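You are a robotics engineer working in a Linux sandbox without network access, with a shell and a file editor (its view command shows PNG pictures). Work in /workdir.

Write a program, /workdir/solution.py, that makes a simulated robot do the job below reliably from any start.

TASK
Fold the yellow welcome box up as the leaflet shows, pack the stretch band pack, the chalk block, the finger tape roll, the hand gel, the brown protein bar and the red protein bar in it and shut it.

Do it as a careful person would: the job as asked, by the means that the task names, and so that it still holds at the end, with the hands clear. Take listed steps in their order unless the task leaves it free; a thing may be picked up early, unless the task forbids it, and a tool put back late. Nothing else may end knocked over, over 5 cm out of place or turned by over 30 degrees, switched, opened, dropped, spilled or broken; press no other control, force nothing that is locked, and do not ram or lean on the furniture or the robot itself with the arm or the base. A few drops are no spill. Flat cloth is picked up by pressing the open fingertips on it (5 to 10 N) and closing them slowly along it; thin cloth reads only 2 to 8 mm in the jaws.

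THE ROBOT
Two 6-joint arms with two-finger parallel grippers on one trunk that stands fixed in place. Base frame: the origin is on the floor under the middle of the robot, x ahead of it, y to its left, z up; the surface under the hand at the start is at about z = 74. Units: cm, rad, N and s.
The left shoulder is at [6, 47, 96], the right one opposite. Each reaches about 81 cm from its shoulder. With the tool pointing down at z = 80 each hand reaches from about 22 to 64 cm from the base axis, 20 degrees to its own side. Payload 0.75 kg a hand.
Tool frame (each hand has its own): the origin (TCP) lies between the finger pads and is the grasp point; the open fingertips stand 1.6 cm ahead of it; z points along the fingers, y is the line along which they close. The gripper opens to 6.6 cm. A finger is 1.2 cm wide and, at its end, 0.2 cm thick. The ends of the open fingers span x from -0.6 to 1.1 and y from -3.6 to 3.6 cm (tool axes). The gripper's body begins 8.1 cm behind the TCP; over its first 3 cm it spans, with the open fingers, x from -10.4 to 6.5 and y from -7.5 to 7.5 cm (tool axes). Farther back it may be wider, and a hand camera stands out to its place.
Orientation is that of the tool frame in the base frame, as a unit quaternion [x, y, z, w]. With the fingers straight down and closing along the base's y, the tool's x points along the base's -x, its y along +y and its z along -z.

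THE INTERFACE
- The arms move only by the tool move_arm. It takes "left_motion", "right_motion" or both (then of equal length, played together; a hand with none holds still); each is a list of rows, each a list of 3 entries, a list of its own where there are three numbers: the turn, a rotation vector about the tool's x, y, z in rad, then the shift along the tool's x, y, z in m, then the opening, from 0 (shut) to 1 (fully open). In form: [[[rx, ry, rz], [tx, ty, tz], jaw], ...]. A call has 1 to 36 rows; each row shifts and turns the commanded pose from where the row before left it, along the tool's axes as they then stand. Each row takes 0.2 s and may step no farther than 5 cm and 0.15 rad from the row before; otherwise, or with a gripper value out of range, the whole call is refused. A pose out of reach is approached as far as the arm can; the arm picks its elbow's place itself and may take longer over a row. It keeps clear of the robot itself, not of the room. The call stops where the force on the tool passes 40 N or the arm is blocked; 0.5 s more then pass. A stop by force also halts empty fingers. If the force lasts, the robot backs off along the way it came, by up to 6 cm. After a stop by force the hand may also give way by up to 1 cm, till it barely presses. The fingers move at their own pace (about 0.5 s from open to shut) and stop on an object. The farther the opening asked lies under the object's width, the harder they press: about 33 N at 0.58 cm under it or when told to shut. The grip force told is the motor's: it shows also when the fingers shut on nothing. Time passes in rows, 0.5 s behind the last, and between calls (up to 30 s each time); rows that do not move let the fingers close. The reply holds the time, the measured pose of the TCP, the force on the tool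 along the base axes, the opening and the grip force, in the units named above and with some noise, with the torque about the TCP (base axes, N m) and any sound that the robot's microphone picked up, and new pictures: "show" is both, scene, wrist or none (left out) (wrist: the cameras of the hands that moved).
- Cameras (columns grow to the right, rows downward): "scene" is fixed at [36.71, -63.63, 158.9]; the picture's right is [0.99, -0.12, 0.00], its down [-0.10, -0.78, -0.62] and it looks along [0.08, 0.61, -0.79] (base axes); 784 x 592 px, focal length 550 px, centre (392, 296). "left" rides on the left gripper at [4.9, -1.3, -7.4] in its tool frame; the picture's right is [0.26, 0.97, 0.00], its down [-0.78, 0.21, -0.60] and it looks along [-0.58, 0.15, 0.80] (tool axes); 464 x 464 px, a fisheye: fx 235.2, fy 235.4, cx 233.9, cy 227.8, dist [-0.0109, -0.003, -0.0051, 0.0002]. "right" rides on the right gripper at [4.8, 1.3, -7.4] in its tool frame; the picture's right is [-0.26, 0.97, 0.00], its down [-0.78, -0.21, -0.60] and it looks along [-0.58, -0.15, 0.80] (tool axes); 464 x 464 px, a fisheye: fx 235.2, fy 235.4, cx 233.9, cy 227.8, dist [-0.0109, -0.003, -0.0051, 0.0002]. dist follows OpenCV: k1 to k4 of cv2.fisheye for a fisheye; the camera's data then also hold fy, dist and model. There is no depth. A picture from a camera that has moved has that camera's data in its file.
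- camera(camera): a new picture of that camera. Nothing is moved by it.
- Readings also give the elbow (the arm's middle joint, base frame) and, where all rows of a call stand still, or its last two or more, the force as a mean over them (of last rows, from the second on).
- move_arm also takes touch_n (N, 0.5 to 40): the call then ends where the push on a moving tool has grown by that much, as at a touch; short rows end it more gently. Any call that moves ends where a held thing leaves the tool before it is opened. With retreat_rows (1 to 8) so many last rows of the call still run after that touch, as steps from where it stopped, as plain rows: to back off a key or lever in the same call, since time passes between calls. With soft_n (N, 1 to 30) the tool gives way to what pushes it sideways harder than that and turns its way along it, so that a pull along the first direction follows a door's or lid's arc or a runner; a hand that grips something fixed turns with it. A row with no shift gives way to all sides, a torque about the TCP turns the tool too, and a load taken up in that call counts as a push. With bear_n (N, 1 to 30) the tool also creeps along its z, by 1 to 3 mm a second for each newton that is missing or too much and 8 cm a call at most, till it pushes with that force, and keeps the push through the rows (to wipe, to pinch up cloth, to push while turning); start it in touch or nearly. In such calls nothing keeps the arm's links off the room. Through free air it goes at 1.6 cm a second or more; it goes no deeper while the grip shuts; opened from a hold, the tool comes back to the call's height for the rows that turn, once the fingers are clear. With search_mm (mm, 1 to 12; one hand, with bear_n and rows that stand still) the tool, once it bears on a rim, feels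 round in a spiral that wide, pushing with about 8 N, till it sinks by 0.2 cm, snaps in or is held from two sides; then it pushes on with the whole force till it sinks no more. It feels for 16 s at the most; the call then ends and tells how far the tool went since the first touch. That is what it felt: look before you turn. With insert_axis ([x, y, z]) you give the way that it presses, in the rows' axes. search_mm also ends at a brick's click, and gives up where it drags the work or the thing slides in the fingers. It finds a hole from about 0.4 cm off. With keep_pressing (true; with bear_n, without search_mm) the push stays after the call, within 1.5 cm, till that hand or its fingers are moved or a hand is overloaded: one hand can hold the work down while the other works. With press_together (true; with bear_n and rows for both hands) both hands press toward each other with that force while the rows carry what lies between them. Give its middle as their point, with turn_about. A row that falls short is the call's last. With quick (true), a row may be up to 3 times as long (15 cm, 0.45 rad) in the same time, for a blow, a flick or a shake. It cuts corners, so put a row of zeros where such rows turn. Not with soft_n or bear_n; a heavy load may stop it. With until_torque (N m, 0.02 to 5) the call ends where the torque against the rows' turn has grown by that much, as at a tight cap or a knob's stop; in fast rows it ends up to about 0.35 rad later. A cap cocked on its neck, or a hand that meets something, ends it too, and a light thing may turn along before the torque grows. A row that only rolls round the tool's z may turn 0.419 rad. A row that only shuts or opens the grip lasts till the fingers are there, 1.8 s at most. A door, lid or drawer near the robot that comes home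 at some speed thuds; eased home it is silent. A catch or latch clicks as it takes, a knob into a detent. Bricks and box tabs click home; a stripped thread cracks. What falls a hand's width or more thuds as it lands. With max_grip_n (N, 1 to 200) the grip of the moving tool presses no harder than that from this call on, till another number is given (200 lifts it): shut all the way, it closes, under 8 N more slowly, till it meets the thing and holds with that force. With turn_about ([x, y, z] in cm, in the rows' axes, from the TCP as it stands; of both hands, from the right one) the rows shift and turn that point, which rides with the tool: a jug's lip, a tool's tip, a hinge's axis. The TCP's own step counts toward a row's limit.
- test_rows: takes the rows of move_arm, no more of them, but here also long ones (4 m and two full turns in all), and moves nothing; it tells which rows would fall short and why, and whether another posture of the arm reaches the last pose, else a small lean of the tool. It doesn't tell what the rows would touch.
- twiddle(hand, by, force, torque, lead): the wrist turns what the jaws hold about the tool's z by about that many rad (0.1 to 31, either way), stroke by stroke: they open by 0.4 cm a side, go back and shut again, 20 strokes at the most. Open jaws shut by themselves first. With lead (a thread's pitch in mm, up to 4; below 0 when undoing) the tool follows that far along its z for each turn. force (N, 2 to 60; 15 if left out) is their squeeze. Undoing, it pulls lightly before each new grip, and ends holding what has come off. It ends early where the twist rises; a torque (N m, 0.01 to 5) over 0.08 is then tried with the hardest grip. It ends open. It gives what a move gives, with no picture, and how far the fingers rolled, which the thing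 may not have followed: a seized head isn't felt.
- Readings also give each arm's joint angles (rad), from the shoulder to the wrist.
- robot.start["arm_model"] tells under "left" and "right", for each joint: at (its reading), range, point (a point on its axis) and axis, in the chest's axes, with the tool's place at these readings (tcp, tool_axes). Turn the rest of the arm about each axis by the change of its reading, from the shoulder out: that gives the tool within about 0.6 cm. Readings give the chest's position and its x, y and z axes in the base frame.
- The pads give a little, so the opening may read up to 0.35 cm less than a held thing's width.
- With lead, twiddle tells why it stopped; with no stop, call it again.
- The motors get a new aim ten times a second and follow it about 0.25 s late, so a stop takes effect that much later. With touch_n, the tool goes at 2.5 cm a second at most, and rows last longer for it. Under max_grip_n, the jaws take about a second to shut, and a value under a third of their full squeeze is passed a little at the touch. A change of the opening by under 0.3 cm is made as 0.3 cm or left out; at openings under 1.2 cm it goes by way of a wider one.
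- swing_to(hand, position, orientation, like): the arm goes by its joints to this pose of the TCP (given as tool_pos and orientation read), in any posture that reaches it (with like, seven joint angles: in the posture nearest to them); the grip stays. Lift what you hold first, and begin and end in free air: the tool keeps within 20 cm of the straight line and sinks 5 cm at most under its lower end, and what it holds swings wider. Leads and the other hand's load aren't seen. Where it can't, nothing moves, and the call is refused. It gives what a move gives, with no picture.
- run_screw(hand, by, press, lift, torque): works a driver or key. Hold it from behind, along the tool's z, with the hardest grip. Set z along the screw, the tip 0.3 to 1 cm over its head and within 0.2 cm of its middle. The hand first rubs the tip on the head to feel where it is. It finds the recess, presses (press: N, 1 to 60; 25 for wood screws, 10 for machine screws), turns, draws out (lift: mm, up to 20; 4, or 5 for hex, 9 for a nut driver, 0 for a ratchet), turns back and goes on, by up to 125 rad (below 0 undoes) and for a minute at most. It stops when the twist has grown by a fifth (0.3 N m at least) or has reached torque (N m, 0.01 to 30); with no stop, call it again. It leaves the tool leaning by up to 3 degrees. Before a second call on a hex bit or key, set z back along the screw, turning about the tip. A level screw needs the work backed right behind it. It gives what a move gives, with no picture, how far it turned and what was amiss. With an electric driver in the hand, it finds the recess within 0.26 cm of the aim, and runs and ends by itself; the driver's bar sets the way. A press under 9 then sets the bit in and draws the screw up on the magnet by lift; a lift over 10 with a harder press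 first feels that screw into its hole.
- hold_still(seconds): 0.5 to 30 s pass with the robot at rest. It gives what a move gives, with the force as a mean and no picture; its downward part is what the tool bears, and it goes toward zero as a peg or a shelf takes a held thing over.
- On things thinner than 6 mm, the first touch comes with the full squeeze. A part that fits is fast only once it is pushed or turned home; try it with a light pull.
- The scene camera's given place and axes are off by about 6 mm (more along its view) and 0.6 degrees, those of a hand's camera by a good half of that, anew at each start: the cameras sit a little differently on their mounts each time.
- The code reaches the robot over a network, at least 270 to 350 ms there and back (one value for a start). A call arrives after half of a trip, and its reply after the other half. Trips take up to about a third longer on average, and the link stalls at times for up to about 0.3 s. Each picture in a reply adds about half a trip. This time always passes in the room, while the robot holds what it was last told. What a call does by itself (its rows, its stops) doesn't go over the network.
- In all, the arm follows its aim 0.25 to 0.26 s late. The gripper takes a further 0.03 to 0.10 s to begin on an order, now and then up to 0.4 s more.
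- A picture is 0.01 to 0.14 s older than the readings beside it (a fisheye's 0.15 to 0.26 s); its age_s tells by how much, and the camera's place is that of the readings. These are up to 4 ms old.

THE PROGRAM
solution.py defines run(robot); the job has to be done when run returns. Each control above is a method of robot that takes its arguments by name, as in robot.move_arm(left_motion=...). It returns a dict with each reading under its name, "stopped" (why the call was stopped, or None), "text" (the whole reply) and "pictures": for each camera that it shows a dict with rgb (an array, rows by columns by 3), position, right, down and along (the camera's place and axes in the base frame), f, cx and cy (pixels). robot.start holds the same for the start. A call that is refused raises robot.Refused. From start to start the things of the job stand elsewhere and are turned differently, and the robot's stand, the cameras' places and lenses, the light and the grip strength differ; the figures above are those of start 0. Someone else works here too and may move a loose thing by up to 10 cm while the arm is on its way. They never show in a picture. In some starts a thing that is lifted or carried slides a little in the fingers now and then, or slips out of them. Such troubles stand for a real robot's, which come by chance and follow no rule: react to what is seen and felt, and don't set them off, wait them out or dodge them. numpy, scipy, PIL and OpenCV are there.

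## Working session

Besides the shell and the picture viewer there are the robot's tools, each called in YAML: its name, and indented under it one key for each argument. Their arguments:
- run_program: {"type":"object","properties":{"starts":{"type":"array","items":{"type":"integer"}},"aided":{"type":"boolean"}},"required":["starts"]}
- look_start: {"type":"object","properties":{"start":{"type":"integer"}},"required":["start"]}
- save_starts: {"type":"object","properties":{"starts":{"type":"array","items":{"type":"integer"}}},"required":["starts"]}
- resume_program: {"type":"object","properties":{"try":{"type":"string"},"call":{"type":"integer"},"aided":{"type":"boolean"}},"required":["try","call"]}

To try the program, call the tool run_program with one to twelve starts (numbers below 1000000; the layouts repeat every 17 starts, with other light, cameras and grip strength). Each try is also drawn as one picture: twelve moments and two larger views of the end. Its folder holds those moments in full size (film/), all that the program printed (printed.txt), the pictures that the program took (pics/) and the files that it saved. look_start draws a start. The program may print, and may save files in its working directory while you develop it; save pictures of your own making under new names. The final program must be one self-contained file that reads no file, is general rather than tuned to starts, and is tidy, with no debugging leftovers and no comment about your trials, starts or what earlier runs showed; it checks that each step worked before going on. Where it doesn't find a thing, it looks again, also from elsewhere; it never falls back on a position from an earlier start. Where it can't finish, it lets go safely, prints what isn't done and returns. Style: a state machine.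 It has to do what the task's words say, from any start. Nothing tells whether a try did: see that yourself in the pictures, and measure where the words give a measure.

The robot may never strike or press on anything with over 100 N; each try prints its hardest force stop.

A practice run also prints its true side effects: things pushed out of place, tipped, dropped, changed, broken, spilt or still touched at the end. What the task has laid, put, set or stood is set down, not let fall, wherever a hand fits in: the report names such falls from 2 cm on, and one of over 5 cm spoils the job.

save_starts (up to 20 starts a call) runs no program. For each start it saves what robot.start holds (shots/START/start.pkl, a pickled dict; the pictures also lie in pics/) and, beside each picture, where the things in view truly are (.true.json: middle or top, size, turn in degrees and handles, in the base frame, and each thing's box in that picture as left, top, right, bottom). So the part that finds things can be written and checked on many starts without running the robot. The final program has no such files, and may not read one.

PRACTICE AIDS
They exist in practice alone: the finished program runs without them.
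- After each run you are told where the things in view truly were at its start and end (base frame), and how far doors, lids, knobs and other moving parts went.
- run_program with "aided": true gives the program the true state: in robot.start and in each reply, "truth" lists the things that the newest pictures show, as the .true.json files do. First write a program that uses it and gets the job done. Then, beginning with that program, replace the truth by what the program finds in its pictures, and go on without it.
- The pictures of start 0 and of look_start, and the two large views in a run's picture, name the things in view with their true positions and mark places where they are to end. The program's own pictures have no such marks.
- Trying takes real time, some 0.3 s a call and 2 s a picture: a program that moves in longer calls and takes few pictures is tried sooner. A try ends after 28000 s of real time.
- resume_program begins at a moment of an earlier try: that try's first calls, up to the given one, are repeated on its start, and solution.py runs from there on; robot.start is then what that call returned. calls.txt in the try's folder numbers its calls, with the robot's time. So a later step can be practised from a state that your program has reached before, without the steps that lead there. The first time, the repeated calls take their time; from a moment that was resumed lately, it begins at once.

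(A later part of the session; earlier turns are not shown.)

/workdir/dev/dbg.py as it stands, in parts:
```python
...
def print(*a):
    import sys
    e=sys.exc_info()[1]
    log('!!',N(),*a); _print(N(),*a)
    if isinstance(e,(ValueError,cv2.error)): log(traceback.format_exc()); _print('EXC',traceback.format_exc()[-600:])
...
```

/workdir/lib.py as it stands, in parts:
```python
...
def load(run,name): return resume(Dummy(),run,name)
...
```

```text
truly, at the start (base frame, cm): yellow welcome box middle [39.5, -3.4, 74.1], turned -168.0 degrees; stretch band pack middle [46.1, 37.8, 75.0], turned -4.0 degrees; yellow welcome box inside top [39.6, -3.6, 74.3], turned -168.0 degrees; chalk block middle [45.5, 25.7, 75.1], turned -115.0 degrees; finger tape roll middle [57.6, 28.9, 75.2], turned -113.0 degrees; hand gel middle [54.5, 21.0, 75.0], turned 3.0 degrees; brown protein bar middle [34.0, 22.1, 74.9], turned 14.0 degrees; red protein bar middle [34.3, 32.2, 74.9], turned -16.0 degrees; yellow welcome box right side middle [26.4, -6.3, 74.1], turned to 0.0 degrees (shut 90.0, open 0.0); star collar middle [45.5, 46.0, 74.9], turned -56.0 degrees; yellow welcome box front wall middle [37.1, 7.8, 74.1], turned to -0.0 degrees (shut 90.0, open 0.0); yellow welcome box back wall middle [42.0, -14.6, 74.1], turned to -0.0 degrees (shut 90.0, open 0.0); dumbbell bar middle [36.5, 52.0, 76.1], turned 89.0 degrees; yellow welcome box right front ear middle [24.0, 4.7, 74.1], turned to -0.0 degrees (shut 90.0, open 0.0); yellow welcome box right back ear middle [28.8, -17.3, 74.1], turned to 0.0 degrees (shut 90.0, open 0.0); small yellow plate middle [56.5, 40.5, 78.6], turned 0.0 degrees
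truly, at the end (base frame, cm): yellow welcome box inside top [41.0, 4.2, 74.3], turned 180.0 degrees; yellow welcome box wall top middle [41.0, 12.8, 79.7], turned to 84.1 degrees (shut 90.0, open 0.0); star collar middle [45.5, 46.0, 74.9], turned -56.0 degrees; yellow welcome box front wall middle [41.0, 13.1, 76.9], turned to 89.5 degrees (shut 90.0, open 0.0); dumbbell bar middle [36.5, 52.0, 76.1], turned 89.0 degrees; yellow welcome box inner wall middle [41.0, 12.4, 77.0], turned to 95.1 degrees (shut 90.0, open 0.0); yellow welcome box lid flap middle [41.0, 11.9, 76.7], turned to 85.7 degrees (shut 90.0, open 0.0); small yellow plate middle [56.5, 40.5, 78.6], turned 0.0 degrees; medium green plate middle [56.5, 44.9, 79.6], turned 0.0 degrees; large red plate middle [56.5, 49.3, 80.3], turned 0.0 degrees; yellow welcome box right side middle [30.3, 4.4, 76.9], turned to 89.9 degrees (shut 90.0, open 0.0); yellow welcome box right lid wing middle [30.8, 4.0, 77.2], turned to 91.5 degrees (shut 90.0, open 0.0); yellow welcome box lid middle [40.9, 3.7, 79.3], turned to 94.2 degrees (shut 90.0, open 0.0); yellow welcome box back wall middle [40.9, -4.3, 76.9], turned to 88.1 degrees (shut 90.0, open 0.0); star collar middle [45.5, 57.0, 74.9], turned -90.0 degrees; large red plate middle [56.5, 53.7, 80.3], turned 0.0 degrees
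truly, parts that move: yellow welcome box right side turns from 90 (shut) to 0 (open) degrees: 0 at the start, 0 to 153.9 on the way, 89.9 at the end; yellow welcome box front wall turns from 90 (shut) to 0 (open) degrees: -0 at the start, -0.1 to 90.2 on the way, 89.5 at the end; yellow welcome box back wall turns from 90 (shut) to 0 (open) degrees: -0 at the start, -0.1 to 90.5 on the way, 88.1 at the end; yellow welcome box right front ear turns from 90 (shut) to 0 (open) degrees: -0 at the start, -55.4 to 150.5 on the way, 89.6 at the end; yellow welcome box right back ear turns from 90 (shut) to 0 (open) degrees: 0 at the start, -55.3 to 150.8 on the way, 89.5 at the end; yellow welcome box right lid wing turns from 90 (shut) to 0 (open) degrees: 0 at the start, 0 to 155.6 on the way, 91.5 at the end; yellow welcome box lid turns from 90 (shut) to 0 (open) degrees: 0 at the start, 0 to 94.2 on the way, 94.2 at the end; yellow welcome box lid flap turns from 90 (shut) to 0 (open) degrees: 0 at the start, 0 to 118.4 on the way, 85.7 at the end
The box is folded, packed and shut.

start 172: the program ran to its end; ended at 1115 s after 466 calls; force stops 0; side effects: none; picture: runs/111_start172/film.png
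truly, at the start (base frame, cm): yellow welcome box middle [42.3, -2.7, 74.1], turned -162.0 degrees; stretch band pack middle [48.1, 33.9, 75.0], turned -21.0 degrees; yellow welcome box inside top [42.3, -2.8, 74.3], turned -162.0 degrees; chalk block middle [46.2, 24.3, 75.1], turned -89.0 degrees; finger tape roll middle [62.1, 32.2, 75.2], turned -65.0 degrees; hand gel middle [55.4, 22.6, 75.0], turned -15.0 degrees; brown protein bar middle [33.9, 21.5, 74.9], turned 15.0 degrees; red protein bar middle [35.2, 31.1, 74.9], turned 14.0 degrees; yellow welcome box right front ear middle [26.1, 3.9, 74.1], turned to -0.0 degrees (shut 90.0, open 0.0); yellow welcome box right side middle [29.5, -6.8, 74.1], turned to 0.0 degrees (shut 90.0, open 0.0); yellow welcome box front wall middle [38.8, 8.2, 74.1], turned to -0.0 degrees (shut 90.0, open 0.0); yellow welcome box wall top middle [37.8, 11.1, 74.1], turned to -0.0 degrees (shut 90.0, open 0.0); yellow welcome box inner wall middle [36.9, 14.0, 74.1], turned to -0.0 degrees (shut 90.0, open 0.0); yellow welcome box right back ear middle [33.0, -17.5, 74.1], turned to 0.0 degrees (shut 90.0, open 0.0); yellow welcome box back wall middle [45.8, -13.6, 74.1], turned to -0.0 degrees (shut 90.0, open 0.0); yellow welcome box left front ear middle [51.6, 12.2, 74.1], turned to -0.0 degrees (shut 90.0, open 0.0)
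truly, at the end (base frame, cm): yellow welcome box inside top [41.1, 3.6, 74.3], turned 180.0 degrees; yellow welcome box wall top middle [41.1, 12.2, 79.7], turned to 84.3 degrees (shut 90.0, open 0.0); star collar middle [45.5, 46.0, 74.9], turned -56.0 degrees; dumbbell bar middle [36.5, 52.0, 76.1], turned 89.0 degrees; yellow welcome box front wall middle [41.1, 12.5, 76.9], turned to 89.5 degrees (shut 90.0, open 0.0); yellow welcome box inner wall middle [41.1, 11.8, 77.0], turned to 94.9 degrees (shut 90.0, open 0.0); yellow welcome box lid flap middle [41.1, 11.3, 77.4], turned to 87.7 degrees (shut 90.0, open 0.0); small yellow plate middle [56.5, 40.5, 78.6], turned 0.0 degrees; medium green plate middle [56.5, 44.9, 79.6], turned 0.0 degrees; large red plate middle [56.5, 49.3, 80.3], turned 0.0 degrees; yellow welcome box right lid wing middle [31.0, 3.5, 77.5], turned to 92.6 degrees (shut 90.0, open 0.0); yellow welcome box right side middle [30.4, 3.9, 76.9], turned to 89.9 degrees (shut 90.0, open 0.0); yellow welcome box back wall middle [41.1, -5.0, 76.9], turned to 87.7 degrees (shut 90.0, open 0.0); yellow welcome box lid middle [41.1, 3.1, 79.7], turned to 92.0 degrees (shut 90.0, open 0.0); yellow welcome box left side middle [51.8, 3.8, 76.9], turned to 89.8 degrees (shut 90.0, open 0.0); star knob middle [25.0, -70.0, 82.4], turned -180.0 degrees
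truly, parts that move: yellow welcome box right front ear turns from 90 (shut) to 0 (open) degrees: -0 at the start, -56.4 to 149.9 on the way, 89.6 at the end; yellow welcome box right side turns from 90 (shut) to 0 (open) degrees: 0 at the start, 0 to 154.2 on the way, 89.9 at the end; yellow welcome box front wall turns from 90 (shut) to 0 (open) degrees: -0 at the start, -0.1 to 90 on the way, 89.5 at the end; yellow welcome box wall top turns from 90 (shut) to 0 (open) degrees: -0 at the start, -0 to 97.1 on the way, 84.3 at the end; yellow welcome box inner wall turns from 90 (shut) to 0 (open) degrees: -0 at the start, -0 to 109.6 on the way, 94.9 at the end; yellow welcome box right back ear turns from 90 (shut) to 0 (open) degrees: 0 at the start, -56.4 to 149.2 on the way, 89.5 at the end; yellow welcome box back wall turns from 90 (shut) to 0 (open) degrees: -0 at the start, -0.1 to 90.4 on the way, 87.7 at the end; yellow welcome box left front ear turns from 90 (shut) to 0 (open) degrees: -0 at the start, -43.9 to 149.9 on the way, 89.6 at the end
pack: the red protein bar has moved
The box is folded, packed and shut.

start 173: the program ran to its end; ended at 1092 s after 451 calls; force stops 0; side effects: none; picture: runs/111_start173/film.png
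truly, at the start (base frame, cm): yellow welcome box middle [48.1, -2.6, 74.1], turned -173.0 degrees; stretch band pack middle [48.2, 34.0, 75.0], turned -4.0 degrees; yellow welcome box inside top [48.2, -2.8, 74.3], turned -173.0 degrees; chalk block middle [46.3, 25.7, 75.1], turned -90.0 degrees; finger tape roll middle [58.4, 33.1, 75.2], turned -111.0 degrees; hand gel middle [54.7, 25.3, 75.0], turned 11.0 degrees; brown protein bar middle [35.7, 26.8, 74.9], turned 11.0 degrees; red protein bar middle [36.2, 33.7, 74.9], turned -3.0 degrees; yellow welcome box right side middle [34.8, -4.3, 74.1], turned to 0.0 degrees (shut 90.0, open 0.0); yellow welcome box right front ear middle [33.4, 6.9, 74.1], turned to -0.0 degrees (shut 90.0, open 0.0); yellow welcome box front wall middle [46.7, 8.7, 74.1], turned to -0.0 degrees (shut 90.0, open 0.0); yellow welcome box wall top middle [46.3, 11.8, 74.1], turned to -0.0 degrees (shut 90.0, open 0.0); yellow welcome box right back ear middle [36.3, -15.5, 74.1], turned to 0.0 degrees (shut 90.0, open 0.0); yellow welcome box inner wall middle [45.9, 14.8, 74.1], turned to -0.0 degrees (shut 90.0, open 0.0); yellow welcome box back wall middle [49.6, -13.9, 74.1], turned to -0.0 degrees (shut 90.0, open 0.0); yellow welcome box left side middle [61.4, -0.9, 74.1], turned to 0.0 degrees (shut 90.0, open 0.0)
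truly, at the end (base frame, cm): yellow welcome box inside top [40.6, 4.2, 74.3], turned -179.0 degrees; yellow welcome box wall top middle [40.6, 12.7, 79.7], turned to 85.0 degrees (shut 90.0, open 0.0); star collar middle [45.5, 46.0, 74.9], turned -56.0 degrees; yellow welcome box front wall middle [40.6, 13.0, 76.9], turned to 89.5 degrees (shut 90.0, open 0.0); dumbbell bar middle [36.5, 52.0, 76.1], turned 89.0 degrees; yellow welcome box inner wall middle [40.6, 12.3, 77.0], turned to 94.3 degrees (shut 90.0, open 0.0); yellow welcome box lid flap middle [40.6, 11.9, 77.2], turned to 87.0 degrees (shut 90.0, open 0.0); small yellow plate middle [56.5, 40.5, 78.6], turned 0.0 degrees; medium green plate middle [56.5, 44.9, 79.6], turned 0.0 degrees; large red plate middle [56.5, 49.3, 80.3], turned 0.0 degrees; yellow welcome box right side middle [30.0, 4.3, 76.9], turned to 89.8 degrees (shut 90.0, open 0.0); yellow welcome box right lid wing middle [30.5, 3.9, 77.4], turned to 92.4 degrees (shut 90.0, open 0.0); yellow welcome box lid middle [40.6, 3.7, 79.6], turned to 92.8 degrees (shut 90.0, open 0.0); yellow welcome box back wall middle [40.7, -4.4, 76.9], turned to 87.7 degrees (shut 90.0, open 0.0); star collar middle [45.5, 57.0, 74.9], turned -90.0 degrees; large red plate middle [56.5, 53.7, 80.3], turned 0.0 degrees
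truly, parts that move: yellow welcome box right side turns from 90 (shut) to 0 (open) degrees: 0 at the start, 0 to 153.6 on the way, 89.8 at the end; yellow welcome box right front ear turns from 90 (shut) to 0 (open) degrees: -0 at the start, -54.3 to 149.9 on the way, 89.6 at the end; yellow welcome box front wall turns from 90 (shut) to 0 (open) degrees: -0 at the start, -0.1 to 90 on the way, 89.5 at the end; yellow welcome box wall top turns from 90 (shut) to 0 (open) degrees: -0 at the start, -0 to 97.3 on the way, 85 at the end; yellow welcome box right back ear turns from 90 (shut) to 0 (open) degrees: 0 at the start, -54.3 to 150.5 on the way, 89.5 at the end; yellow welcome box inner wall turns from 90 (shut) to 0 (open) degrees: -0 at the start, -0 to 108.8 on the way, 94.3 at the end; yellow welcome box back wall turns from 90 (shut) to 0 (open) degrees: -0 at the start, -0.1 to 90.4 on the way, 87.7 at the end; yellow welcome box left side turns from 90 (shut) to 0 (open) degrees: 0 at the start, 0 to 148.1 on the way, 89.6 at the end
The box is folded, packed and shut.

start 174: the program ran to its end; ended at 1145 s after 475 calls; force stops 0; side effects: none; picture: runs/111_start174/film.png
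truly, at the start (base frame, cm): yellow welcome box middle [41.6, -0.7, 74.1], turned -153.0 degrees; stretch band pack middle [45.7, 34.3, 75.0], turned 7.0 degrees; yellow welcome box inside top [41.7, -0.9, 74.3], turned -153.0 degrees; chalk block middle [45.3, 26.7, 75.1], turned -86.0 degrees; finger tape roll middle [56.2, 34.0, 75.2], turned -110.0 degrees; hand gel middle [54.9, 24.8, 75.0], turned -5.0 degrees; brown protein bar middle [32.7, 25.2, 74.9], turned 7.0 degrees; red protein bar middle [34.0, 33.0, 74.9], turned -22.0 degrees; yellow welcome box right front ear middle [24.6, 3.3, 74.1], turned to -0.0 degrees (shut 90.0, open 0.0); yellow welcome box right side middle [29.6, -6.7, 74.1], turned to 0.0 degrees (shut 90.0, open 0.0); yellow welcome box front wall middle [36.5, 9.5, 74.1], turned to -0.0 degrees (shut 90.0, open 0.0); yellow welcome box wall top middle [35.1, 12.2, 74.1], turned to -0.0 degrees (shut 90.0, open 0.0); yellow welcome box inner wall middle [33.8, 15.0, 74.1], turned to -0.0 degrees (shut 90.0, open 0.0); dumbbell bar middle [36.5, 52.0, 76.1], turned 89.0 degrees; star collar middle [45.5, 46.0, 74.9], turned -56.0 degrees; yellow welcome box right back ear middle [34.7, -16.8, 74.1], turned to 0.0 degrees (shut 90.0, open 0.0)
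truly, at the end (base frame, cm): yellow welcome box inside top [39.6, 3.6, 74.3], turned 179.0 degrees; yellow welcome box wall top middle [39.7, 12.1, 79.7], turned to 84.2 degrees (shut 90.0, open 0.0); dumbbell bar middle [36.5, 52.0, 76.1], turned 89.0 degrees; star collar middle [45.5, 46.0, 74.9], turned -56.0 degrees; yellow welcome box front wall middle [39.7, 12.4, 76.9], turned to 89.5 degrees (shut 90.0, open 0.0); yellow welcome box inner wall middle [39.7, 11.7, 77.0], turned to 95.0 degrees (shut 90.0, open 0.0); yellow welcome box lid flap middle [39.7, 11.3, 77.4], turned to 87.6 degrees (shut 90.0, open 0.0); small yellow plate middle [56.5, 40.5, 78.6], turned 0.0 degrees; medium green plate middle [56.5, 44.9, 79.6], turned 0.0 degrees; yellow welcome box back wall middle [39.5, -5.0, 76.9], turned to 87.7 degrees (shut 90.0, open 0.0); large red plate middle [56.5, 49.3, 80.3], turned 0.0 degrees; yellow welcome box right lid wing middle [29.4, 3.5, 77.5], turned to 90.3 degrees (shut 90.0, open 0.0); yellow welcome box right side middle [28.9, 3.8, 76.9], turned to 89.9 degrees (shut 90.0, open 0.0); yellow welcome box lid middle [39.6, 3.0, 79.7], turned to 92.2 degrees (shut 90.0, open 0.0); star collar middle [45.5, 57.0, 74.9], turned -90.0 degrees; large red plate middle [56.5, 53.7, 80.3], turned 0.0 degrees
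truly, parts that move: yellow welcome box right front ear turns from 90 (shut) to 0 (open) degrees: -0 at the start, -44.3 to 149.3 on the way, 89.6 at the end; yellow welcome box right side turns from 90 (shut) to 0 (open) degrees: 0 at the start, 0 to 150.8 on the way, 89.9 at the end; yellow welcome box front wall turns from 90 (shut) to 0 (open) degrees: -0 at the start, -0.1 to 90 on the way, 89.5 at the end; yellow welcome box wall top turns from 90 (shut) to 0 (open) degrees: -0 at the start, -0 to 97.4 on the way, 84.2 at the end; yellow welcome box inner wall turns from 90 (shut) to 0 (open) degrees: -0 at the start, -0 to 109 on the way, 95 at the end; yellow welcome box right back ear turns from 90 (shut) to 0 (open) degrees: 0 at the start, -44.3 to 148.9 on the way, 89.5 at the end; yellow welcome box right lid wing turns from 90 (shut) to 0 (open) degrees: 0 at the start, 0 to 153.9 on the way, 90.3 at the end; yellow welcome box lid turns from 90 (shut) to 0 (open) degrees: 0 at the start, 0 to 92.2 on the way, 92.2 at the end
The box is folded, packed and shut.

start 175: the program ran to its end; ended at 1069 s after 454 calls; force stops 0; side effects: none; picture: runs/111_start175/film.png
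truly, at the start (base frame, cm): yellow welcome box middle [40.0, -4.3, 74.1], turned 168.0 degrees; stretch band pack middle [46.5, 35.3, 75.0], turned 10.0 degrees; yellow welcome box inside top [39.9, -4.4, 74.3], turned 168.0 degrees; chalk block middle [46.5, 26.7, 75.1], turned -87.0 degrees; finger tape roll middle [61.1, 31.6, 75.2], turned -87.0 degrees; hand gel middle [58.2, 21.5, 75.0], turned -4.0 degrees; brown protein bar middle [35.2, 24.2, 74.9], turned 15.0 degrees; red protein bar middle [34.9, 33.4, 74.9], turned 27.0 degrees; yellow welcome box right side middle [26.8, -1.6, 74.1], turned to 0.0 degrees (shut 90.0, open 0.0); yellow welcome box front wall middle [42.3, 6.9, 74.1], turned to -0.0 degrees (shut 90.0, open 0.0); yellow welcome box right front ear middle [29.1, 9.4, 74.1], turned to -0.0 degrees (shut 90.0, open 0.0); yellow welcome box wall top middle [42.9, 10.0, 74.1], turned to -0.0 degrees (shut 90.0, open 0.0); yellow welcome box back wall middle [37.7, -15.5, 74.1], turned to -0.0 degrees (shut 90.0, open 0.0); yellow welcome box inner wall middle [43.5, 12.9, 74.1], turned to -0.0 degrees (shut 90.0, open 0.0); yellow welcome box right back ear middle [24.6, -12.6, 74.1], turned to 0.0 degrees (shut 90.0, open 0.0); star collar middle [45.5, 46.0, 74.9], turned -56.0 degrees
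truly, at the end (base frame, cm): yellow welcome box inside top [40.7, 3.9, 74.3], turned -179.0 degrees; yellow welcome box wall top middle [40.6, 12.5, 79.7], turned to 81.9 degrees (shut 90.0, open 0.0); star collar middle [45.5, 46.0, 74.9], turned -56.0 degrees; yellow welcome box front wall middle [40.6, 12.8, 76.9], turned to 89.6 degrees (shut 90.0, open 0.0); dumbbell bar middle [36.5, 52.0, 76.1], turned 89.0 degrees; yellow welcome box inner wall middle [40.6, 12.1, 77.0], turned to 97.3 degrees (shut 90.0, open 0.0); yellow welcome box lid flap middle [40.6, 11.6, 76.7], turned to 85.4 degrees (shut 90.0, open 0.0); small yellow plate middle [56.5, 40.5, 78.6], turned 0.0 degrees; medium green plate middle [56.5, 44.9, 79.6], turned 0.0 degrees; large red plate middle [56.5, 49.3, 80.3], turned 0.0 degrees; yellow welcome box back wall middle [40.8, -4.6, 76.9], turned to 87.9 degrees (shut 90.0, open 0.0); yellow welcome box right side middle [30.1, 4.0, 76.9], turned to 89.8 degrees (shut 90.0, open 0.0); yellow welcome box lid middle [40.7, 3.4, 79.3], turned to 94.4 degrees (shut 90.0, open 0.0); yellow welcome box right lid wing middle [30.6, 3.5, 77.2], turned to 92.7 degrees (shut 90.0, open 0.0); large red plate middle [56.5, 53.7, 80.3], turned 0.0 degrees; yellow welcome box left lid wing middle [50.7, 3.8, 77.2], turned to 96.5 degrees (shut 90.0, open 0.0)
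truly, parts that move: yellow welcome box right side turns from 90 (shut) to 0 (open) degrees: 0 at the start, 0 to 151.9 on the way, 89.8 at the end; yellow welcome box front wall turns from 90 (shut) to 0 (open) degrees: -0 at the start, -0.1 to 90.4 on the way, 89.6 at the end; yellow welcome box right front ear turns from 90 (shut) to 0 (open) degrees: -0 at the start, -48.5 to 150.1 on the way, 89.6 at the end; yellow welcome box wall top turns from 90 (shut) to 0 (open) degrees: -0 at the start, -0 to 98.2 on the way, 81.9 at the end; yellow welcome box back wall turns from 90 (shut) to 0 (open) degrees: -0 at the start, -0.2 to 90.5 on the way, 87.9 at the end; yellow welcome box inner wall turns from 90 (shut) to 0 (open) degrees: -0 at the start, -0 to 109.6 on the way, 97.3 at the end; yellow welcome box right back ear turns from 90 (shut) to 0 (open) degrees: 0 at the start, -48.5 to 150.5 on the way, 89.5 at the end; yellow welcome box lid flap turns from 90 (shut) to 0 (open) degrees: 0 at the start, 0 to 118.7 on the way, 85.4 at the end
The box is folded, packed and shut.

start 176: the program ran to its end; ended at 92 s after 42 calls; force stops 0; side effects: none; picture: runs/111_start176/film.png
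truly, at the start (base frame, cm): yellow welcome box middle [27.8, -27.5, 74.1], turned 130.0 degrees; stretch band pack middle [58.0, 0.4, 75.0], turned -52.0 degrees; yellow welcome box inside top [27.7, -27.6, 74.3], turned 130.0 degrees; chalk block middle [53.7, -7.7, 75.1], turned -145.0 degrees; finger tape roll middle [64.0, -9.6, 75.2], turned -128.0 degrees; hand gel middle [52.1, -18.4, 75.0], turned -43.0 degrees; brown protein bar middle [38.8, -1.3, 74.9], turned -34.0 degrees; red protein bar middle [45.5, 1.5, 74.9], turned -38.0 degrees; yellow welcome box front wall middle [36.5, -20.1, 74.1], turned to -0.0 degrees (shut 90.0, open 0.0); yellow welcome box left front ear middle [45.0, -30.5, 74.1], turned to -0.0 degrees (shut 90.0, open 0.0); yellow welcome box left side middle [36.4, -37.7, 74.1], turned to 0.0 degrees (shut 90.0, open 0.0); yellow welcome box wall top middle [38.9, -18.1, 74.1], turned to -0.0 degrees (shut 90.0, open 0.0); yellow welcome box inner wall middle [41.2, -16.2, 74.1], turned to -0.0 degrees (shut 90.0, open 0.0); yellow welcome box right front ear middle [27.8, -10.0, 74.1], turned to -0.0 degrees (shut 90.0, open 0.0); yellow welcome box back wall middle [19.0, -34.8, 74.1], turned to -0.0 degrees (shut 90.0, open 0.0); yellow welcome box left back ear middle [27.8, -45.0, 74.1], turned to 0.0 degrees (shut 90.0, open 0.0)
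truly, at the end (base frame, cm): yellow welcome box middle [27.8, -27.5, 74.1], turned 130.0 degrees; stretch band pack middle [58.0, 0.4, 75.0], turned -52.0 degrees; yellow welcome box inside top [27.7, -27.6, 74.3], turned 130.0 degrees; chalk block middle [53.7, -7.7, 75.1], turned -145.0 degrees; finger tape roll middle [64.0, -9.6, 75.2], turned -128.0 degrees; hand gel middle [52.1, -18.4, 75.0], turned -43.0 degrees; brown protein bar middle [38.8, -1.3, 74.9], turned -34.0 degrees; red protein bar middle [45.5, 1.5, 74.9], turned -38.0 degrees; yellow welcome box left side middle [36.4, -37.7, 74.1], turned to 0.0 degrees (shut 90.0, open 0.0); yellow welcome box left front ear middle [45.0, -30.5, 74.1], turned to -0.0 degrees (shut 90.0, open 0.0); yellow welcome box front wall middle [36.5, -20.1, 74.1], turned to -0.0 degrees (shut 90.0, open 0.0); yellow welcome box left back ear middle [27.8, -45.0, 74.1], turned to 0.0 degrees (shut 90.0, open 0.0); yellow welcome box back wall middle [19.0, -34.8, 74.1], turned to -0.0 degrees (shut 90.0, open 0.0); yellow welcome box wall top middle [38.9, -18.1, 74.1], turned to -0.0 degrees (shut 90.0, open 0.0); yellow welcome box inner wall middle [41.2, -16.2, 74.1], turned to -0.0 degrees (shut 90.0, open 0.0); yellow welcome box right side middle [19.1, -17.2, 74.1], turned to 0.0 degrees (shut 90.0, open 0.0)
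truly, parts that move: yellow welcome box front wall turns from 90 (shut) to 0 (open) degrees: -0 at the start, -0 to -0 on the way, -0 at the end; yellow welcome box left front ear turns from 90 (shut) to 0 (open) degrees: -0 at the start, -0 to -0 on the way, -0 at the end; yellow welcome box left side turns from 90 (shut) to 0 (open) degrees: 0 at the start, 0 to 0 on the way, 0 at the end; yellow welcome box wall top turns from 90 (shut) to 0 (open) degrees: -0 at the start, -0 to -0 on the way, -0 at the end; yellow welcome box inner wall turns from 90 (shut) to 0 (open) degrees: -0 at the start, -0 to -0 on the way, -0 at the end; yellow welcome box right front ear turns from 90 (shut) to 0 (open) degrees: -0 at the start, -0 to -0 on the way, -0 at the end; yellow welcome box back wall turns from 90 (shut) to 0 (open) degrees: -0 at the start, -0 to -0 on the way, -0 at the end; yellow welcome box left back ear turns from 90 (shut) to 0 (open) degrees: 0 at the start, 0 to 0 on the way, 0 at the end
calibrate: an arm was stopped
calibrate: an arm was stopped
calibrate: an arm was stopped
calibrate: an arm was stopped
calibrate: an arm was stopped
Not done: the box is not folded up; the stretch band pack is not packed; the chalk block is not packed; the finger tape roll is not packed; the hand gel is not packed; the brown protein bar is not packed; the red protein bar is not packed; the lid is not shut

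start 177: the program ran to its end; ended at 1129 s after 464 calls; force stops 0; side effects: none; picture: runs/111_start177/film.png
truly, at the start (base frame, cm): yellow welcome box middle [43.3, -2.3, 74.1], turned -161.0 degrees; stretch band pack middle [45.7, 35.3, 75.0], turned -3.0 degrees; yellow welcome box inside top [43.4, -2.5, 74.3], turned -161.0 degrees; chalk block middle [46.3, 26.9, 75.1], turned -69.0 degrees; finger tape roll middle [57.0, 33.7, 75.2], turned -85.0 degrees; hand gel middle [55.7, 24.5, 75.0], turned -15.0 degrees; brown protein bar middle [32.2, 24.2, 74.9], turned -3.0 degrees; red protein bar middle [33.2, 32.2, 74.9], turned 8.0 degrees; yellow welcome box right front ear middle [27.0, 3.9, 74.1], turned to -0.0 degrees (shut 90.0, open 0.0); yellow welcome box right side middle [30.7, -6.7, 74.1], turned to 0.0 degrees (shut 90.0, open 0.0); yellow welcome box front wall middle [39.6, 8.5, 74.1], turned to -0.0 degrees (shut 90.0, open 0.0); yellow welcome box wall top middle [38.6, 11.4, 74.1], turned to -0.0 degrees (shut 90.0, open 0.0); yellow welcome box inner wall middle [37.6, 14.3, 74.1], turned to -0.0 degrees (shut 90.0, open 0.0); yellow welcome box right back ear middle [34.4, -17.3, 74.1], turned to 0.0 degrees (shut 90.0, open 0.0); yellow welcome box back wall middle [47.1, -13.1, 74.1], turned to -0.0 degrees (shut 90.0, open 0.0); star collar middle [45.5, 46.0, 74.9], turned -56.0 degrees
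truly, at the end (base frame, cm): yellow welcome box inside top [41.3, 4.7, 74.3], turned 179.0 degrees; yellow welcome box wall top middle [41.4, 13.3, 79.7], turned to 80.7 degrees (shut 90.0, open 0.0); yellow welcome box front wall middle [41.4, 13.6, 76.9], turned to 89.6 degrees (shut 90.0, open 0.0); star collar middle [45.5, 46.0, 74.9], turned -56.0 degrees; yellow welcome box inner wall middle [41.4, 12.9, 77.1], turned to 98.4 degrees (shut 90.0, open 0.0); dumbbell bar middle [36.5, 52.0, 76.1], turned 89.0 degrees; yellow welcome box lid flap middle [41.4, 12.4, 76.7], turned to 85.5 degrees (shut 90.0, open 0.0); small yellow plate middle [56.5, 40.5, 78.6], turned 0.0 degrees; medium green plate middle [56.5, 44.9, 79.6], turned 0.0 degrees; large red plate middle [56.5, 49.3, 80.3], turned 0.0 degrees; yellow welcome box right side middle [30.7, 5.0, 76.9], turned to 89.8 degrees (shut 90.0, open 0.0); yellow welcome box right lid wing middle [31.1, 4.6, 77.2], turned to 90.4 degrees (shut 90.0, open 0.0); yellow welcome box lid middle [41.3, 4.2, 79.3], turned to 94.3 degrees (shut 90.0, open 0.0); large red plate middle [56.5, 53.7, 80.3], turned 0.0 degrees; yellow welcome box back wall middle [41.2, -3.9, 76.9], turned to 87.8 degrees (shut 90.0, open 0.0); yellow welcome box left side middle [52.0, 4.8, 76.9], turned to 89.8 degrees (shut 90.0, open 0.0)
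truly, parts that move: yellow welcome box right front ear turns from 90 (shut) to 0 (open) degrees: -0 at the start, -50.2 to 150 on the way, 89.6 at the end; yellow welcome box right side turns from 90 (shut) to 0 (open) degrees: 0 at the start, 0 to 152.4 on the way, 89.8 at the end; yellow welcome box front wall turns from 90 (shut) to 0 (open) degrees: -0 at the start, -0.1 to 90.5 on the way, 89.6 at the end; yellow welcome box wall top turns from 90 (shut) to 0 (open) degrees: -0 at the start, -0 to 97.7 on the way, 80.7 at the end; yellow welcome box inner wall turns from 90 (shut) to 0 (open) degrees: -0 at the start, -0 to 109.8 on the way, 98.4 at the end; yellow welcome box right back ear turns from 90 (shut) to 0 (open) degrees: 0 at the start, -50.1 to 149.3 on the way, 89.5 at the end; yellow welcome box back wall turns from 90 (shut) to 0 (open) degrees: -0 at the start, -0.2 to 90.4 on the way, 87.8 at the end; yellow welcome box right lid wing turns from 90 (shut) to 0 (open) degrees: 0 at the start, 0 to 153.8 on the way, 90.4 at the end
The box is folded, packed and shut.

start 178: the program ran to its end; ended at 1071 s after 426 calls; force stops 0; side effects: none; picture: runs/111_start178/film.png
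truly, at the start (base frame, cm): yellow welcome box middle [43.6, -0.5, 74.1], turned 166.0 degrees; stretch band pack middle [48.9, 32.4, 75.0], turned -4.0 degrees; yellow welcome box inside top [43.5, -0.6, 74.3], turned 166.0 degrees; chalk block middle [46.0, 25.7, 75.1], turned -91.0 degrees; finger tape roll middle [63.7, 31.4, 75.2], turned -91.0 degrees; hand gel middle [55.2, 24.8, 75.0], turned -8.0 degrees; brown protein bar middle [32.6, 24.9, 74.9], turned 7.0 degrees; red protein bar middle [35.8, 32.0, 74.9], turned -12.0 degrees; yellow welcome box right side middle [30.6, 2.8, 74.1], turned to 0.0 degrees (shut 90.0, open 0.0); yellow welcome box right back ear middle [27.9, -8.2, 74.1], turned to 0.0 degrees (shut 90.0, open 0.0); yellow welcome box right front ear middle [33.3, 13.7, 74.1], turned to -0.0 degrees (shut 90.0, open 0.0); yellow welcome box back wall middle [40.8, -11.6, 74.1], turned to -0.0 degrees (shut 90.0, open 0.0); yellow welcome box right lid wing middle [26.2, -19.5, 74.1], turned to 0.0 degrees (shut 90.0, open 0.0); medium green plate middle [56.5, 44.9, 79.6], turned 0.0 degrees; star collar middle [45.5, 46.0, 74.9], turned -56.0 degrees; dumbbell bar middle [36.5, 52.0, 76.1], turned 89.0 degrees
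truly, at the end (base frame, cm): yellow welcome box inside top [40.9, 4.5, 74.3], turned -180.0 degrees; yellow welcome box wall top middle [40.9, 13.0, 79.7], turned to 82.6 degrees (shut 90.0, open 0.0); dumbbell bar middle [36.5, 52.0, 76.1], turned 89.0 degrees; yellow welcome box front wall middle [40.9, 13.4, 76.9], turned to 89.5 degrees (shut 90.0, open 0.0); yellow welcome box inner wall middle [40.9, 12.6, 77.0], turned to 96.6 degrees (shut 90.0, open 0.0); yellow welcome box lid flap middle [40.9, 12.2, 77.2], turned to 87.1 degrees (shut 90.0, open 0.0); small yellow plate middle [56.5, 40.5, 78.6], turned 0.0 degrees; medium green plate middle [56.5, 44.9, 79.6], turned 0.0 degrees; large red plate middle [56.5, 49.3, 80.3], turned 0.0 degrees; yellow welcome box right side middle [30.3, 4.7, 76.9], turned to 89.9 degrees (shut 90.0, open 0.0); yellow welcome box right lid wing middle [30.7, 4.3, 77.4], turned to 90.5 degrees (shut 90.0, open 0.0); yellow welcome box lid middle [40.9, 4.0, 79.6], turned to 92.7 degrees (shut 90.0, open 0.0); star collar middle [45.5, 57.0, 74.9], turned -90.0 degrees; yellow welcome box back wall middle [40.9, -4.1, 76.9], turned to 87.7 degrees (shut 90.0, open 0.0); large red plate middle [56.5, 53.7, 80.3], turned 0.0 degrees; yellow welcome box left lid wing middle [50.9, 4.3, 77.4], turned to 95.2 degrees (shut 90.0, open 0.0)
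truly, parts that move: yellow welcome box right side turns from 90 (shut) to 0 (open) degrees: 0 at the start, 0 to 150.8 on the way, 89.9 at the end; yellow welcome box right back ear turns from 90 (shut) to 0 (open) degrees: 0 at the start, -44 to 150.9 on the way, 89.5 at the end; yellow welcome box right front ear turns from 90 (shut) to 0 (open) degrees: -0 at the start, -44 to 150.4 on the way, 89.6 at the end; yellow welcome box back wall turns from 90 (shut) to 0 (open) degrees: -0 at the start, -0.1 to 90.4 on the way, 87.7 at the end; yellow welcome box right lid wing turns from 90 (shut) to 0 (open) degrees: 0 at the start, 0 to 153.9 on the way, 90.5 at the end; yellow welcome box lid flap turns from 90 (shut) to 0 (open) degrees: 0 at the start, 0 to 120 on the way, 87.1 at the end; yellow welcome box lid turns from 90 (shut) to 0 (open) degrees: 0 at the start, -1.2 to 92.7 on the way, 92.7 at the end; yellow welcome box left lid wing turns from 90 (shut) to 0 (open) degrees: 0 at the start, 0 to 161.4 on the way, 95.2 at the end
The box is folded, packed and shut.

start 179: the program ran to its end; ended at 1223 s after 489 calls; force stops 0; side effects: none; picture: runs/111_start179/film.png
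truly, at the start (base frame, cm): yellow welcome box middle [44.1, -3.3, 74.1], turned 172.0 degrees; stretch band pack middle [48.9, 32.7, 75.0], turned 0.0 degrees; yellow welcome box inside top [44.0, -3.5, 74.3], turned 172.0 degrees; chalk block middle [47.9, 25.7, 75.1], turned -93.0 degrees; finger tape roll middle [61.7, 34.5, 75.2], turned -74.0 degrees; hand gel middle [61.6, 24.9, 75.0], turned -11.0 degrees; brown protein bar middle [36.1, 23.7, 74.9], turned 6.0 degrees; red protein bar middle [36.7, 33.8, 74.9], turned 6.0 degrees; yellow welcome box right side middle [30.8, -1.5, 74.1], turned to 0.0 degrees (shut 90.0, open 0.0); yellow welcome box right front ear middle [32.3, 9.6, 74.1], turned to -0.0 degrees (shut 90.0, open 0.0); yellow welcome box right back ear middle [29.3, -12.7, 74.1], turned to 0.0 degrees (shut 90.0, open 0.0); yellow welcome box front wall middle [45.6, 8.0, 74.1], turned to -0.0 degrees (shut 90.0, open 0.0); yellow welcome box wall top middle [46.0, 11.1, 74.1], turned to -0.0 degrees (shut 90.0, open 0.0); yellow welcome box back wall middle [42.5, -14.6, 74.1], turned to -0.0 degrees (shut 90.0, open 0.0); yellow welcome box inner wall middle [46.4, 14.1, 74.1], turned to -0.0 degrees (shut 90.0, open 0.0); star collar middle [45.5, 46.0, 74.9], turned -56.0 degrees
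truly, at the end (base frame, cm): yellow welcome box middle [41.8, 3.2, 74.1], turned 179.0 degrees; yellow welcome box inside top [41.8, 3.0, 74.3], turned 179.0 degrees; yellow welcome box wall top middle [42.0, 11.5, 79.7], turned to 81.7 degrees (shut 90.0, open 0.0); dumbbell bar middle [36.5, 52.0, 76.1], turned 89.0 degrees; yellow welcome box front wall middle [42.0, 11.9, 76.9], turned to 89.5 degrees (shut 90.0, open 0.0); yellow welcome box inner wall middle [42.0, 11.2, 77.0], turned to 97.5 degrees (shut 90.0, open 0.0); yellow welcome box lid flap middle [42.0, 10.7, 77.4], turned to 87.7 degrees (shut 90.0, open 0.0); medium green plate middle [56.5, 44.9, 79.6], turned 0.0 degrees; large red plate middle [56.5, 49.3, 80.3], turned 0.0 degrees; yellow welcome box back wall middle [41.7, -5.6, 76.9], turned to 87.7 degrees (shut 90.0, open 0.0); yellow welcome box right lid wing middle [32.1, 3.0, 77.6], turned to 102.4 degrees (shut 90.0, open 0.0); yellow welcome box right side middle [31.2, 3.4, 76.9], turned to 89.6 degrees (shut 90.0, open 0.0); yellow welcome box lid middle [41.8, 2.5, 79.7], turned to 92.1 degrees (shut 90.0, open 0.0); large red plate middle [56.5, 53.7, 80.3], turned 0.0 degrees; medium green plate middle [56.5, 58.1, 79.6], turned 0.0 degrees; yellow welcome box left side middle [52.4, 3.0, 76.9], turned to 90.9 degrees (shut 90.0, open 0.0)
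truly, parts that move: yellow welcome box right side turns from 90 (shut) to 0 (open) degrees: 0 at the start, 0 to 149.3 on the way, 89.6 at the end; yellow welcome box right front ear turns from 90 (shut) to 0 (open) degrees: -0 at the start, -38.5 to 149.6 on the way, 89.6 at the end; yellow welcome box right back ear turns from 90 (shut) to 0 (open) degrees: 0 at the start, -38.4 to 149.4 on the way, 89.5 at the end; yellow welcome box front wall turns from 90 (shut) to 0 (open) degrees: -0 at the start, -0.1 to 90.4 on the way, 89.5 at the end; yellow welcome box wall top turns from 90 (shut) to 0 (open) degrees: -0 at the start, -0 to 98.2 on the way, 81.7 at the end; yellow welcome box back wall turns from 90 (shut) to 0 (open) degrees: -0 at the start, -0.2 to 90.4 on the way, 87.7 at the end; yellow welcome box inner wall turns from 90 (shut) to 0 (open) degrees: -0 at the start, -0 to 109.8 on the way, 97.5 at the end; yellow welcome box lid flap turns from 90 (shut) to 0 (open) degrees: 0 at the start, 0 to 114.3 on the way, 87.7 at the end
crease_lid_flaps: the near wing springs back too far
crease_lid_flaps: the near wing springs back too far
pack: the stretch band pack has moved
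The box is folded, packed and shut.
```

```bash
cd /workdir && cp solution.py solution_111.py && mkdir -p dev111 && cp dev/{motion,box,sight,plan,things,hands,packer,job,dbg}.py dev111/ && ls runs/111_start176 runs/111_start176/film runs/111_start176/pics; cat runs/111_start176/calls.txt | cut -c1-220 | head -50; ls shots | head -40
```

```text
runs/111_start176:
calls.txt
film
film.png
pics
printed.txt
solution.py

runs/111_start176/film:
00_0s.png
01_5s.png
02_18s.png
03_19s.png
04_30s.png
05_39s.png
06_49s.png
07_60s.png
08_70s.png
09_75s.png
10_85s.png
11_92s.png

runs/111_start176/pics:
000_left.json
000_left.png
000_right.json
000_right.png
000_scene.json
000_scene.png
001_scene.json
001_scene.png
010_left.json
010_left.png
013_scene.json
013_scene.png
020_left.json
020_left.png
022_scene.json
022_scene.png
029_left.json
029_left.png
031_scene.json
031_scene.png
038_left.json
038_left.png
040_scene.json
040_scene.png
047_left.json
047_left.png
049_scene.json
049_scene.png
1 0.2 s camera
2 5.5 s move_arm
3 6.6 s swing_to
4 8.6 s move_arm
5 9.8 s move_arm
6 11.0 s swing_to
7 14.2 s move_arm
8 15.3 s move_arm
9 18.5 s move_arm
10 18.8 s camera
11 24.1 s move_arm
12 25.2 s swing_to
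13 26.4 s move_arm
14 29.7 s move_arm
15 30.7 s move_arm
16 33.8 s move_arm
17 34.1 s camera
18 39.5 s move_arm
19 40.5 s swing_to
20 41.8 s move_arm
21 44.6 s move_arm
22 45.7 s move_arm
23 49.0 s move_arm
24 49.2 s camera
25 54.5 s move_arm
26 55.6 s swing_to
27 56.8 s move_arm
28 59.7 s move_arm
29 60.7 s move_arm
30 64.0 s move_arm
31 64.3 s camera
32 69.6 s move_arm
33 70.6 s swing_to
34 71.9 s move_arm
35 74.8 s move_arm
36 75.8 s move_arm
37 79.0 s move_arm
38 79.3 s camera
39 84.6 s move_arm
40 85.7 s swing_to
41 87.0 s move_arm
42 92.0 s move_arm
0
1
10
11
12
13
14
15
16
2
3
4
5
6
7
8
9
```

View /workdir/runs/111_start176/film.png

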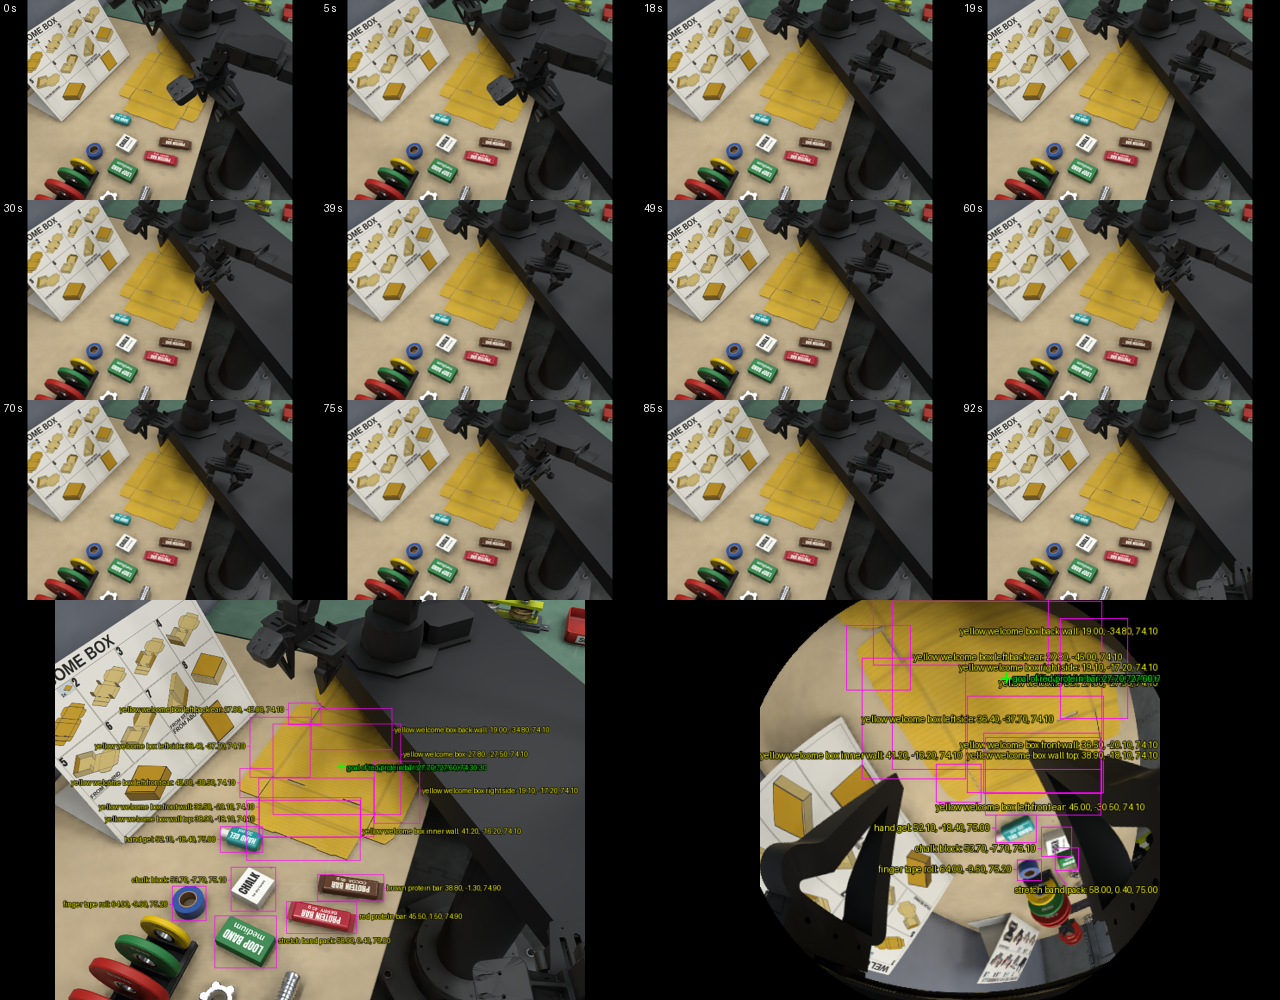

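look_start:
  start: 6

```text
time_s: 0.0
left_tool_pos: [28.85, 1.91, 104.68]
left_orientation: [0.002, 1.0, 0.01, -0.005]
left_wrist_force: [0.2, 0.4, 0.9]
left_torque: [0.0, 0.02, 0.01]
left_opening: 6.6
left_gripper_force: 0.2
left_joint angles: [1.101, 0.604, 0.0, 0.721, 0.002, 1.841, 1.098]
left_elbow: [15.91, 27.4, 117.3]
right_tool_pos: [38.19, -38.58, 100.39]
right_orientation: [-0.001, 1.0, -0.003, -0.009]
right_wrist_force: [0.1, 0.4, -0.6]
right_torque: [-0.02, 0.02, 0.0]
right_opening: 6.6
right_gripper_force: 0.1
right_joint angles: [0.257, -0.058, 0.0, 1.827, 0.0, 1.389, 0.253]
right_elbow: [10.1, -45.92, 126.31]
chest position: [0.02, 0.02, 96.0]
chest axes: [[1.0, 0.0, 0.0], [0.0, 1.0, 0.0], [0.0, 0.0, 1.0]]
pictures: runs/112_start6/pics/000_scene.png, runs/112_start6/pics/000_right.png, runs/112_start6/pics/000_left.png
```

```bash
cd /workdir && ls shots/6 shots/6/pics 2>/dev/null; python3 - <<'E'
import json,glob
for s in (0,6):
    seen={}
    for f in glob.glob(f'shots/{s}/**/*.true.json',recursive=True):
        d=json.load(open(f))
        L=d if isinstance(d,list) else d.get('things',d)
        for t in L:
            if 'welcome box ' not in t['name']: seen[(t['name'],tuple(t.get('centre',t.get('top',[]))))]=(t.get('size'),t.get('yaw'))
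    print(s)
    for k,v in sorted(seen.items()): print('  ',k,v)
E
cat lib.py | head -60; cat shots/6/pics/000_scene.json
```

```text
shots/6:
pics
start.pkl

shots/6/pics:
000_left.json
000_left.png
000_left.true.json
000_right.json
000_right.png
000_right.true.json
000_scene.json
000_scene.png
000_scene.true.json
0
   ('brown protein bar', (32.9, 22.7, 74.9)) ([10.8, 3.2, 1.8], -3.0)
   ('chalk block', (46.4, 23.7, 75.1)) ([5.2, 5.2, 2.3], -64.0)
   ('finger tape roll', (63.5, 34.5, 75.2)) ([4.9, 4.9, 2.4], -74.0)
   ('hand gel', (57.1, 26.1, 75.0)) ([7.4, 3.4, 2.0], -20.0)
   ('medium green plate', (56.5, 44.9, 79.6)) ([9.9, 9.9, 1.3], 0.0)
   ('red protein bar', (36.6, 33.2, 74.9)) ([10.8, 3.2, 1.8], -24.0)
   ('small yellow plate', (56.5, 40.5, 78.6)) ([7.9, 7.9, 1.1], 0.0)
   ('stretch band pack', (49.8, 33.3, 75.0)) ([8.2, 4.6, 2.1], 0.0)
   ('yellow welcome box', (43.5, -4.7, 74.1)) ([21.3, 17.3, 0.3], 175.0)
6
   ('box leaflet', (59.5, -46.1, 87.3)) ([42.0, 19.3, 26.5], -146.0)
   ('brown protein bar', (38.8, -1.3, 74.9)) ([10.8, 3.2, 1.8], -34.0)
   ('chalk block', (53.7, -7.7, 75.1)) ([5.2, 5.2, 2.3], -145.0)
   ('finger tape roll', (64.0, -9.6, 75.2)) ([4.9, 4.9, 2.4], -128.0)
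   ('hand gel', (52.1, -18.4, 75.0)) ([7.4, 3.4, 2.0], -43.0)
   ('red protein bar', (45.5, 1.5, 74.9)) ([10.8, 3.2, 1.8], -38.0)
   ('stretch band pack', (58.0, 0.4, 75.0)) ([8.2, 4.6, 2.1], -52.0)
   ('yellow welcome box', (27.8, -27.5, 74.1)) ([21.3, 17.3, 0.3], 130.0)
import pickle,sys,numpy as np
exec(open('solution.py').read())
class Dummy:
    start={}
    class Refused(Exception): pass
def load(run,name): return resume(Dummy(),run,name)
class Done(Exception): pass
def choose(dislike,*groups):
    v=_choose(dislike,*groups); k=0; sp=[]; team=[]
    for g in groups:
        n=len(g[0].option); team+=[c for c in g if list(c.option)==v[k:k+n]][:1]; k+=n
    raise Done(v,[margins(c.arm,c.poses,c.box,**c.limits) for c in team],[c.spare for c in team],[gap_between(a.body,b.body)-1.5 for a,b in combinations(team,2)])
def probe(h,place,f):
    h.box=flat_box(*place,h.box.folds)
    t=time.time()
    try: f()
    except Done as d: v,m,sp,g=d.args; return '%.1f'%min(sp+g)+' '+str(v)+' '+' '.join(str(np.round(x,1)) for x in m)+' gap %s %.0fs'%(np.round(g,1),time.time()-t)
    except Setback: return 'none %.0fs'%(time.time()-t)
{"position": [65.71, 47.44, 136.72], "right": [-0.9109, 0.4126, 0.0], "down": [0.2546, 0.5621, -0.7869], "along": [-0.3247, -0.7168, -0.6171], "f": 787.2, "cx": 392.0, "cy": 296.0, "age_s": 0.084}
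```

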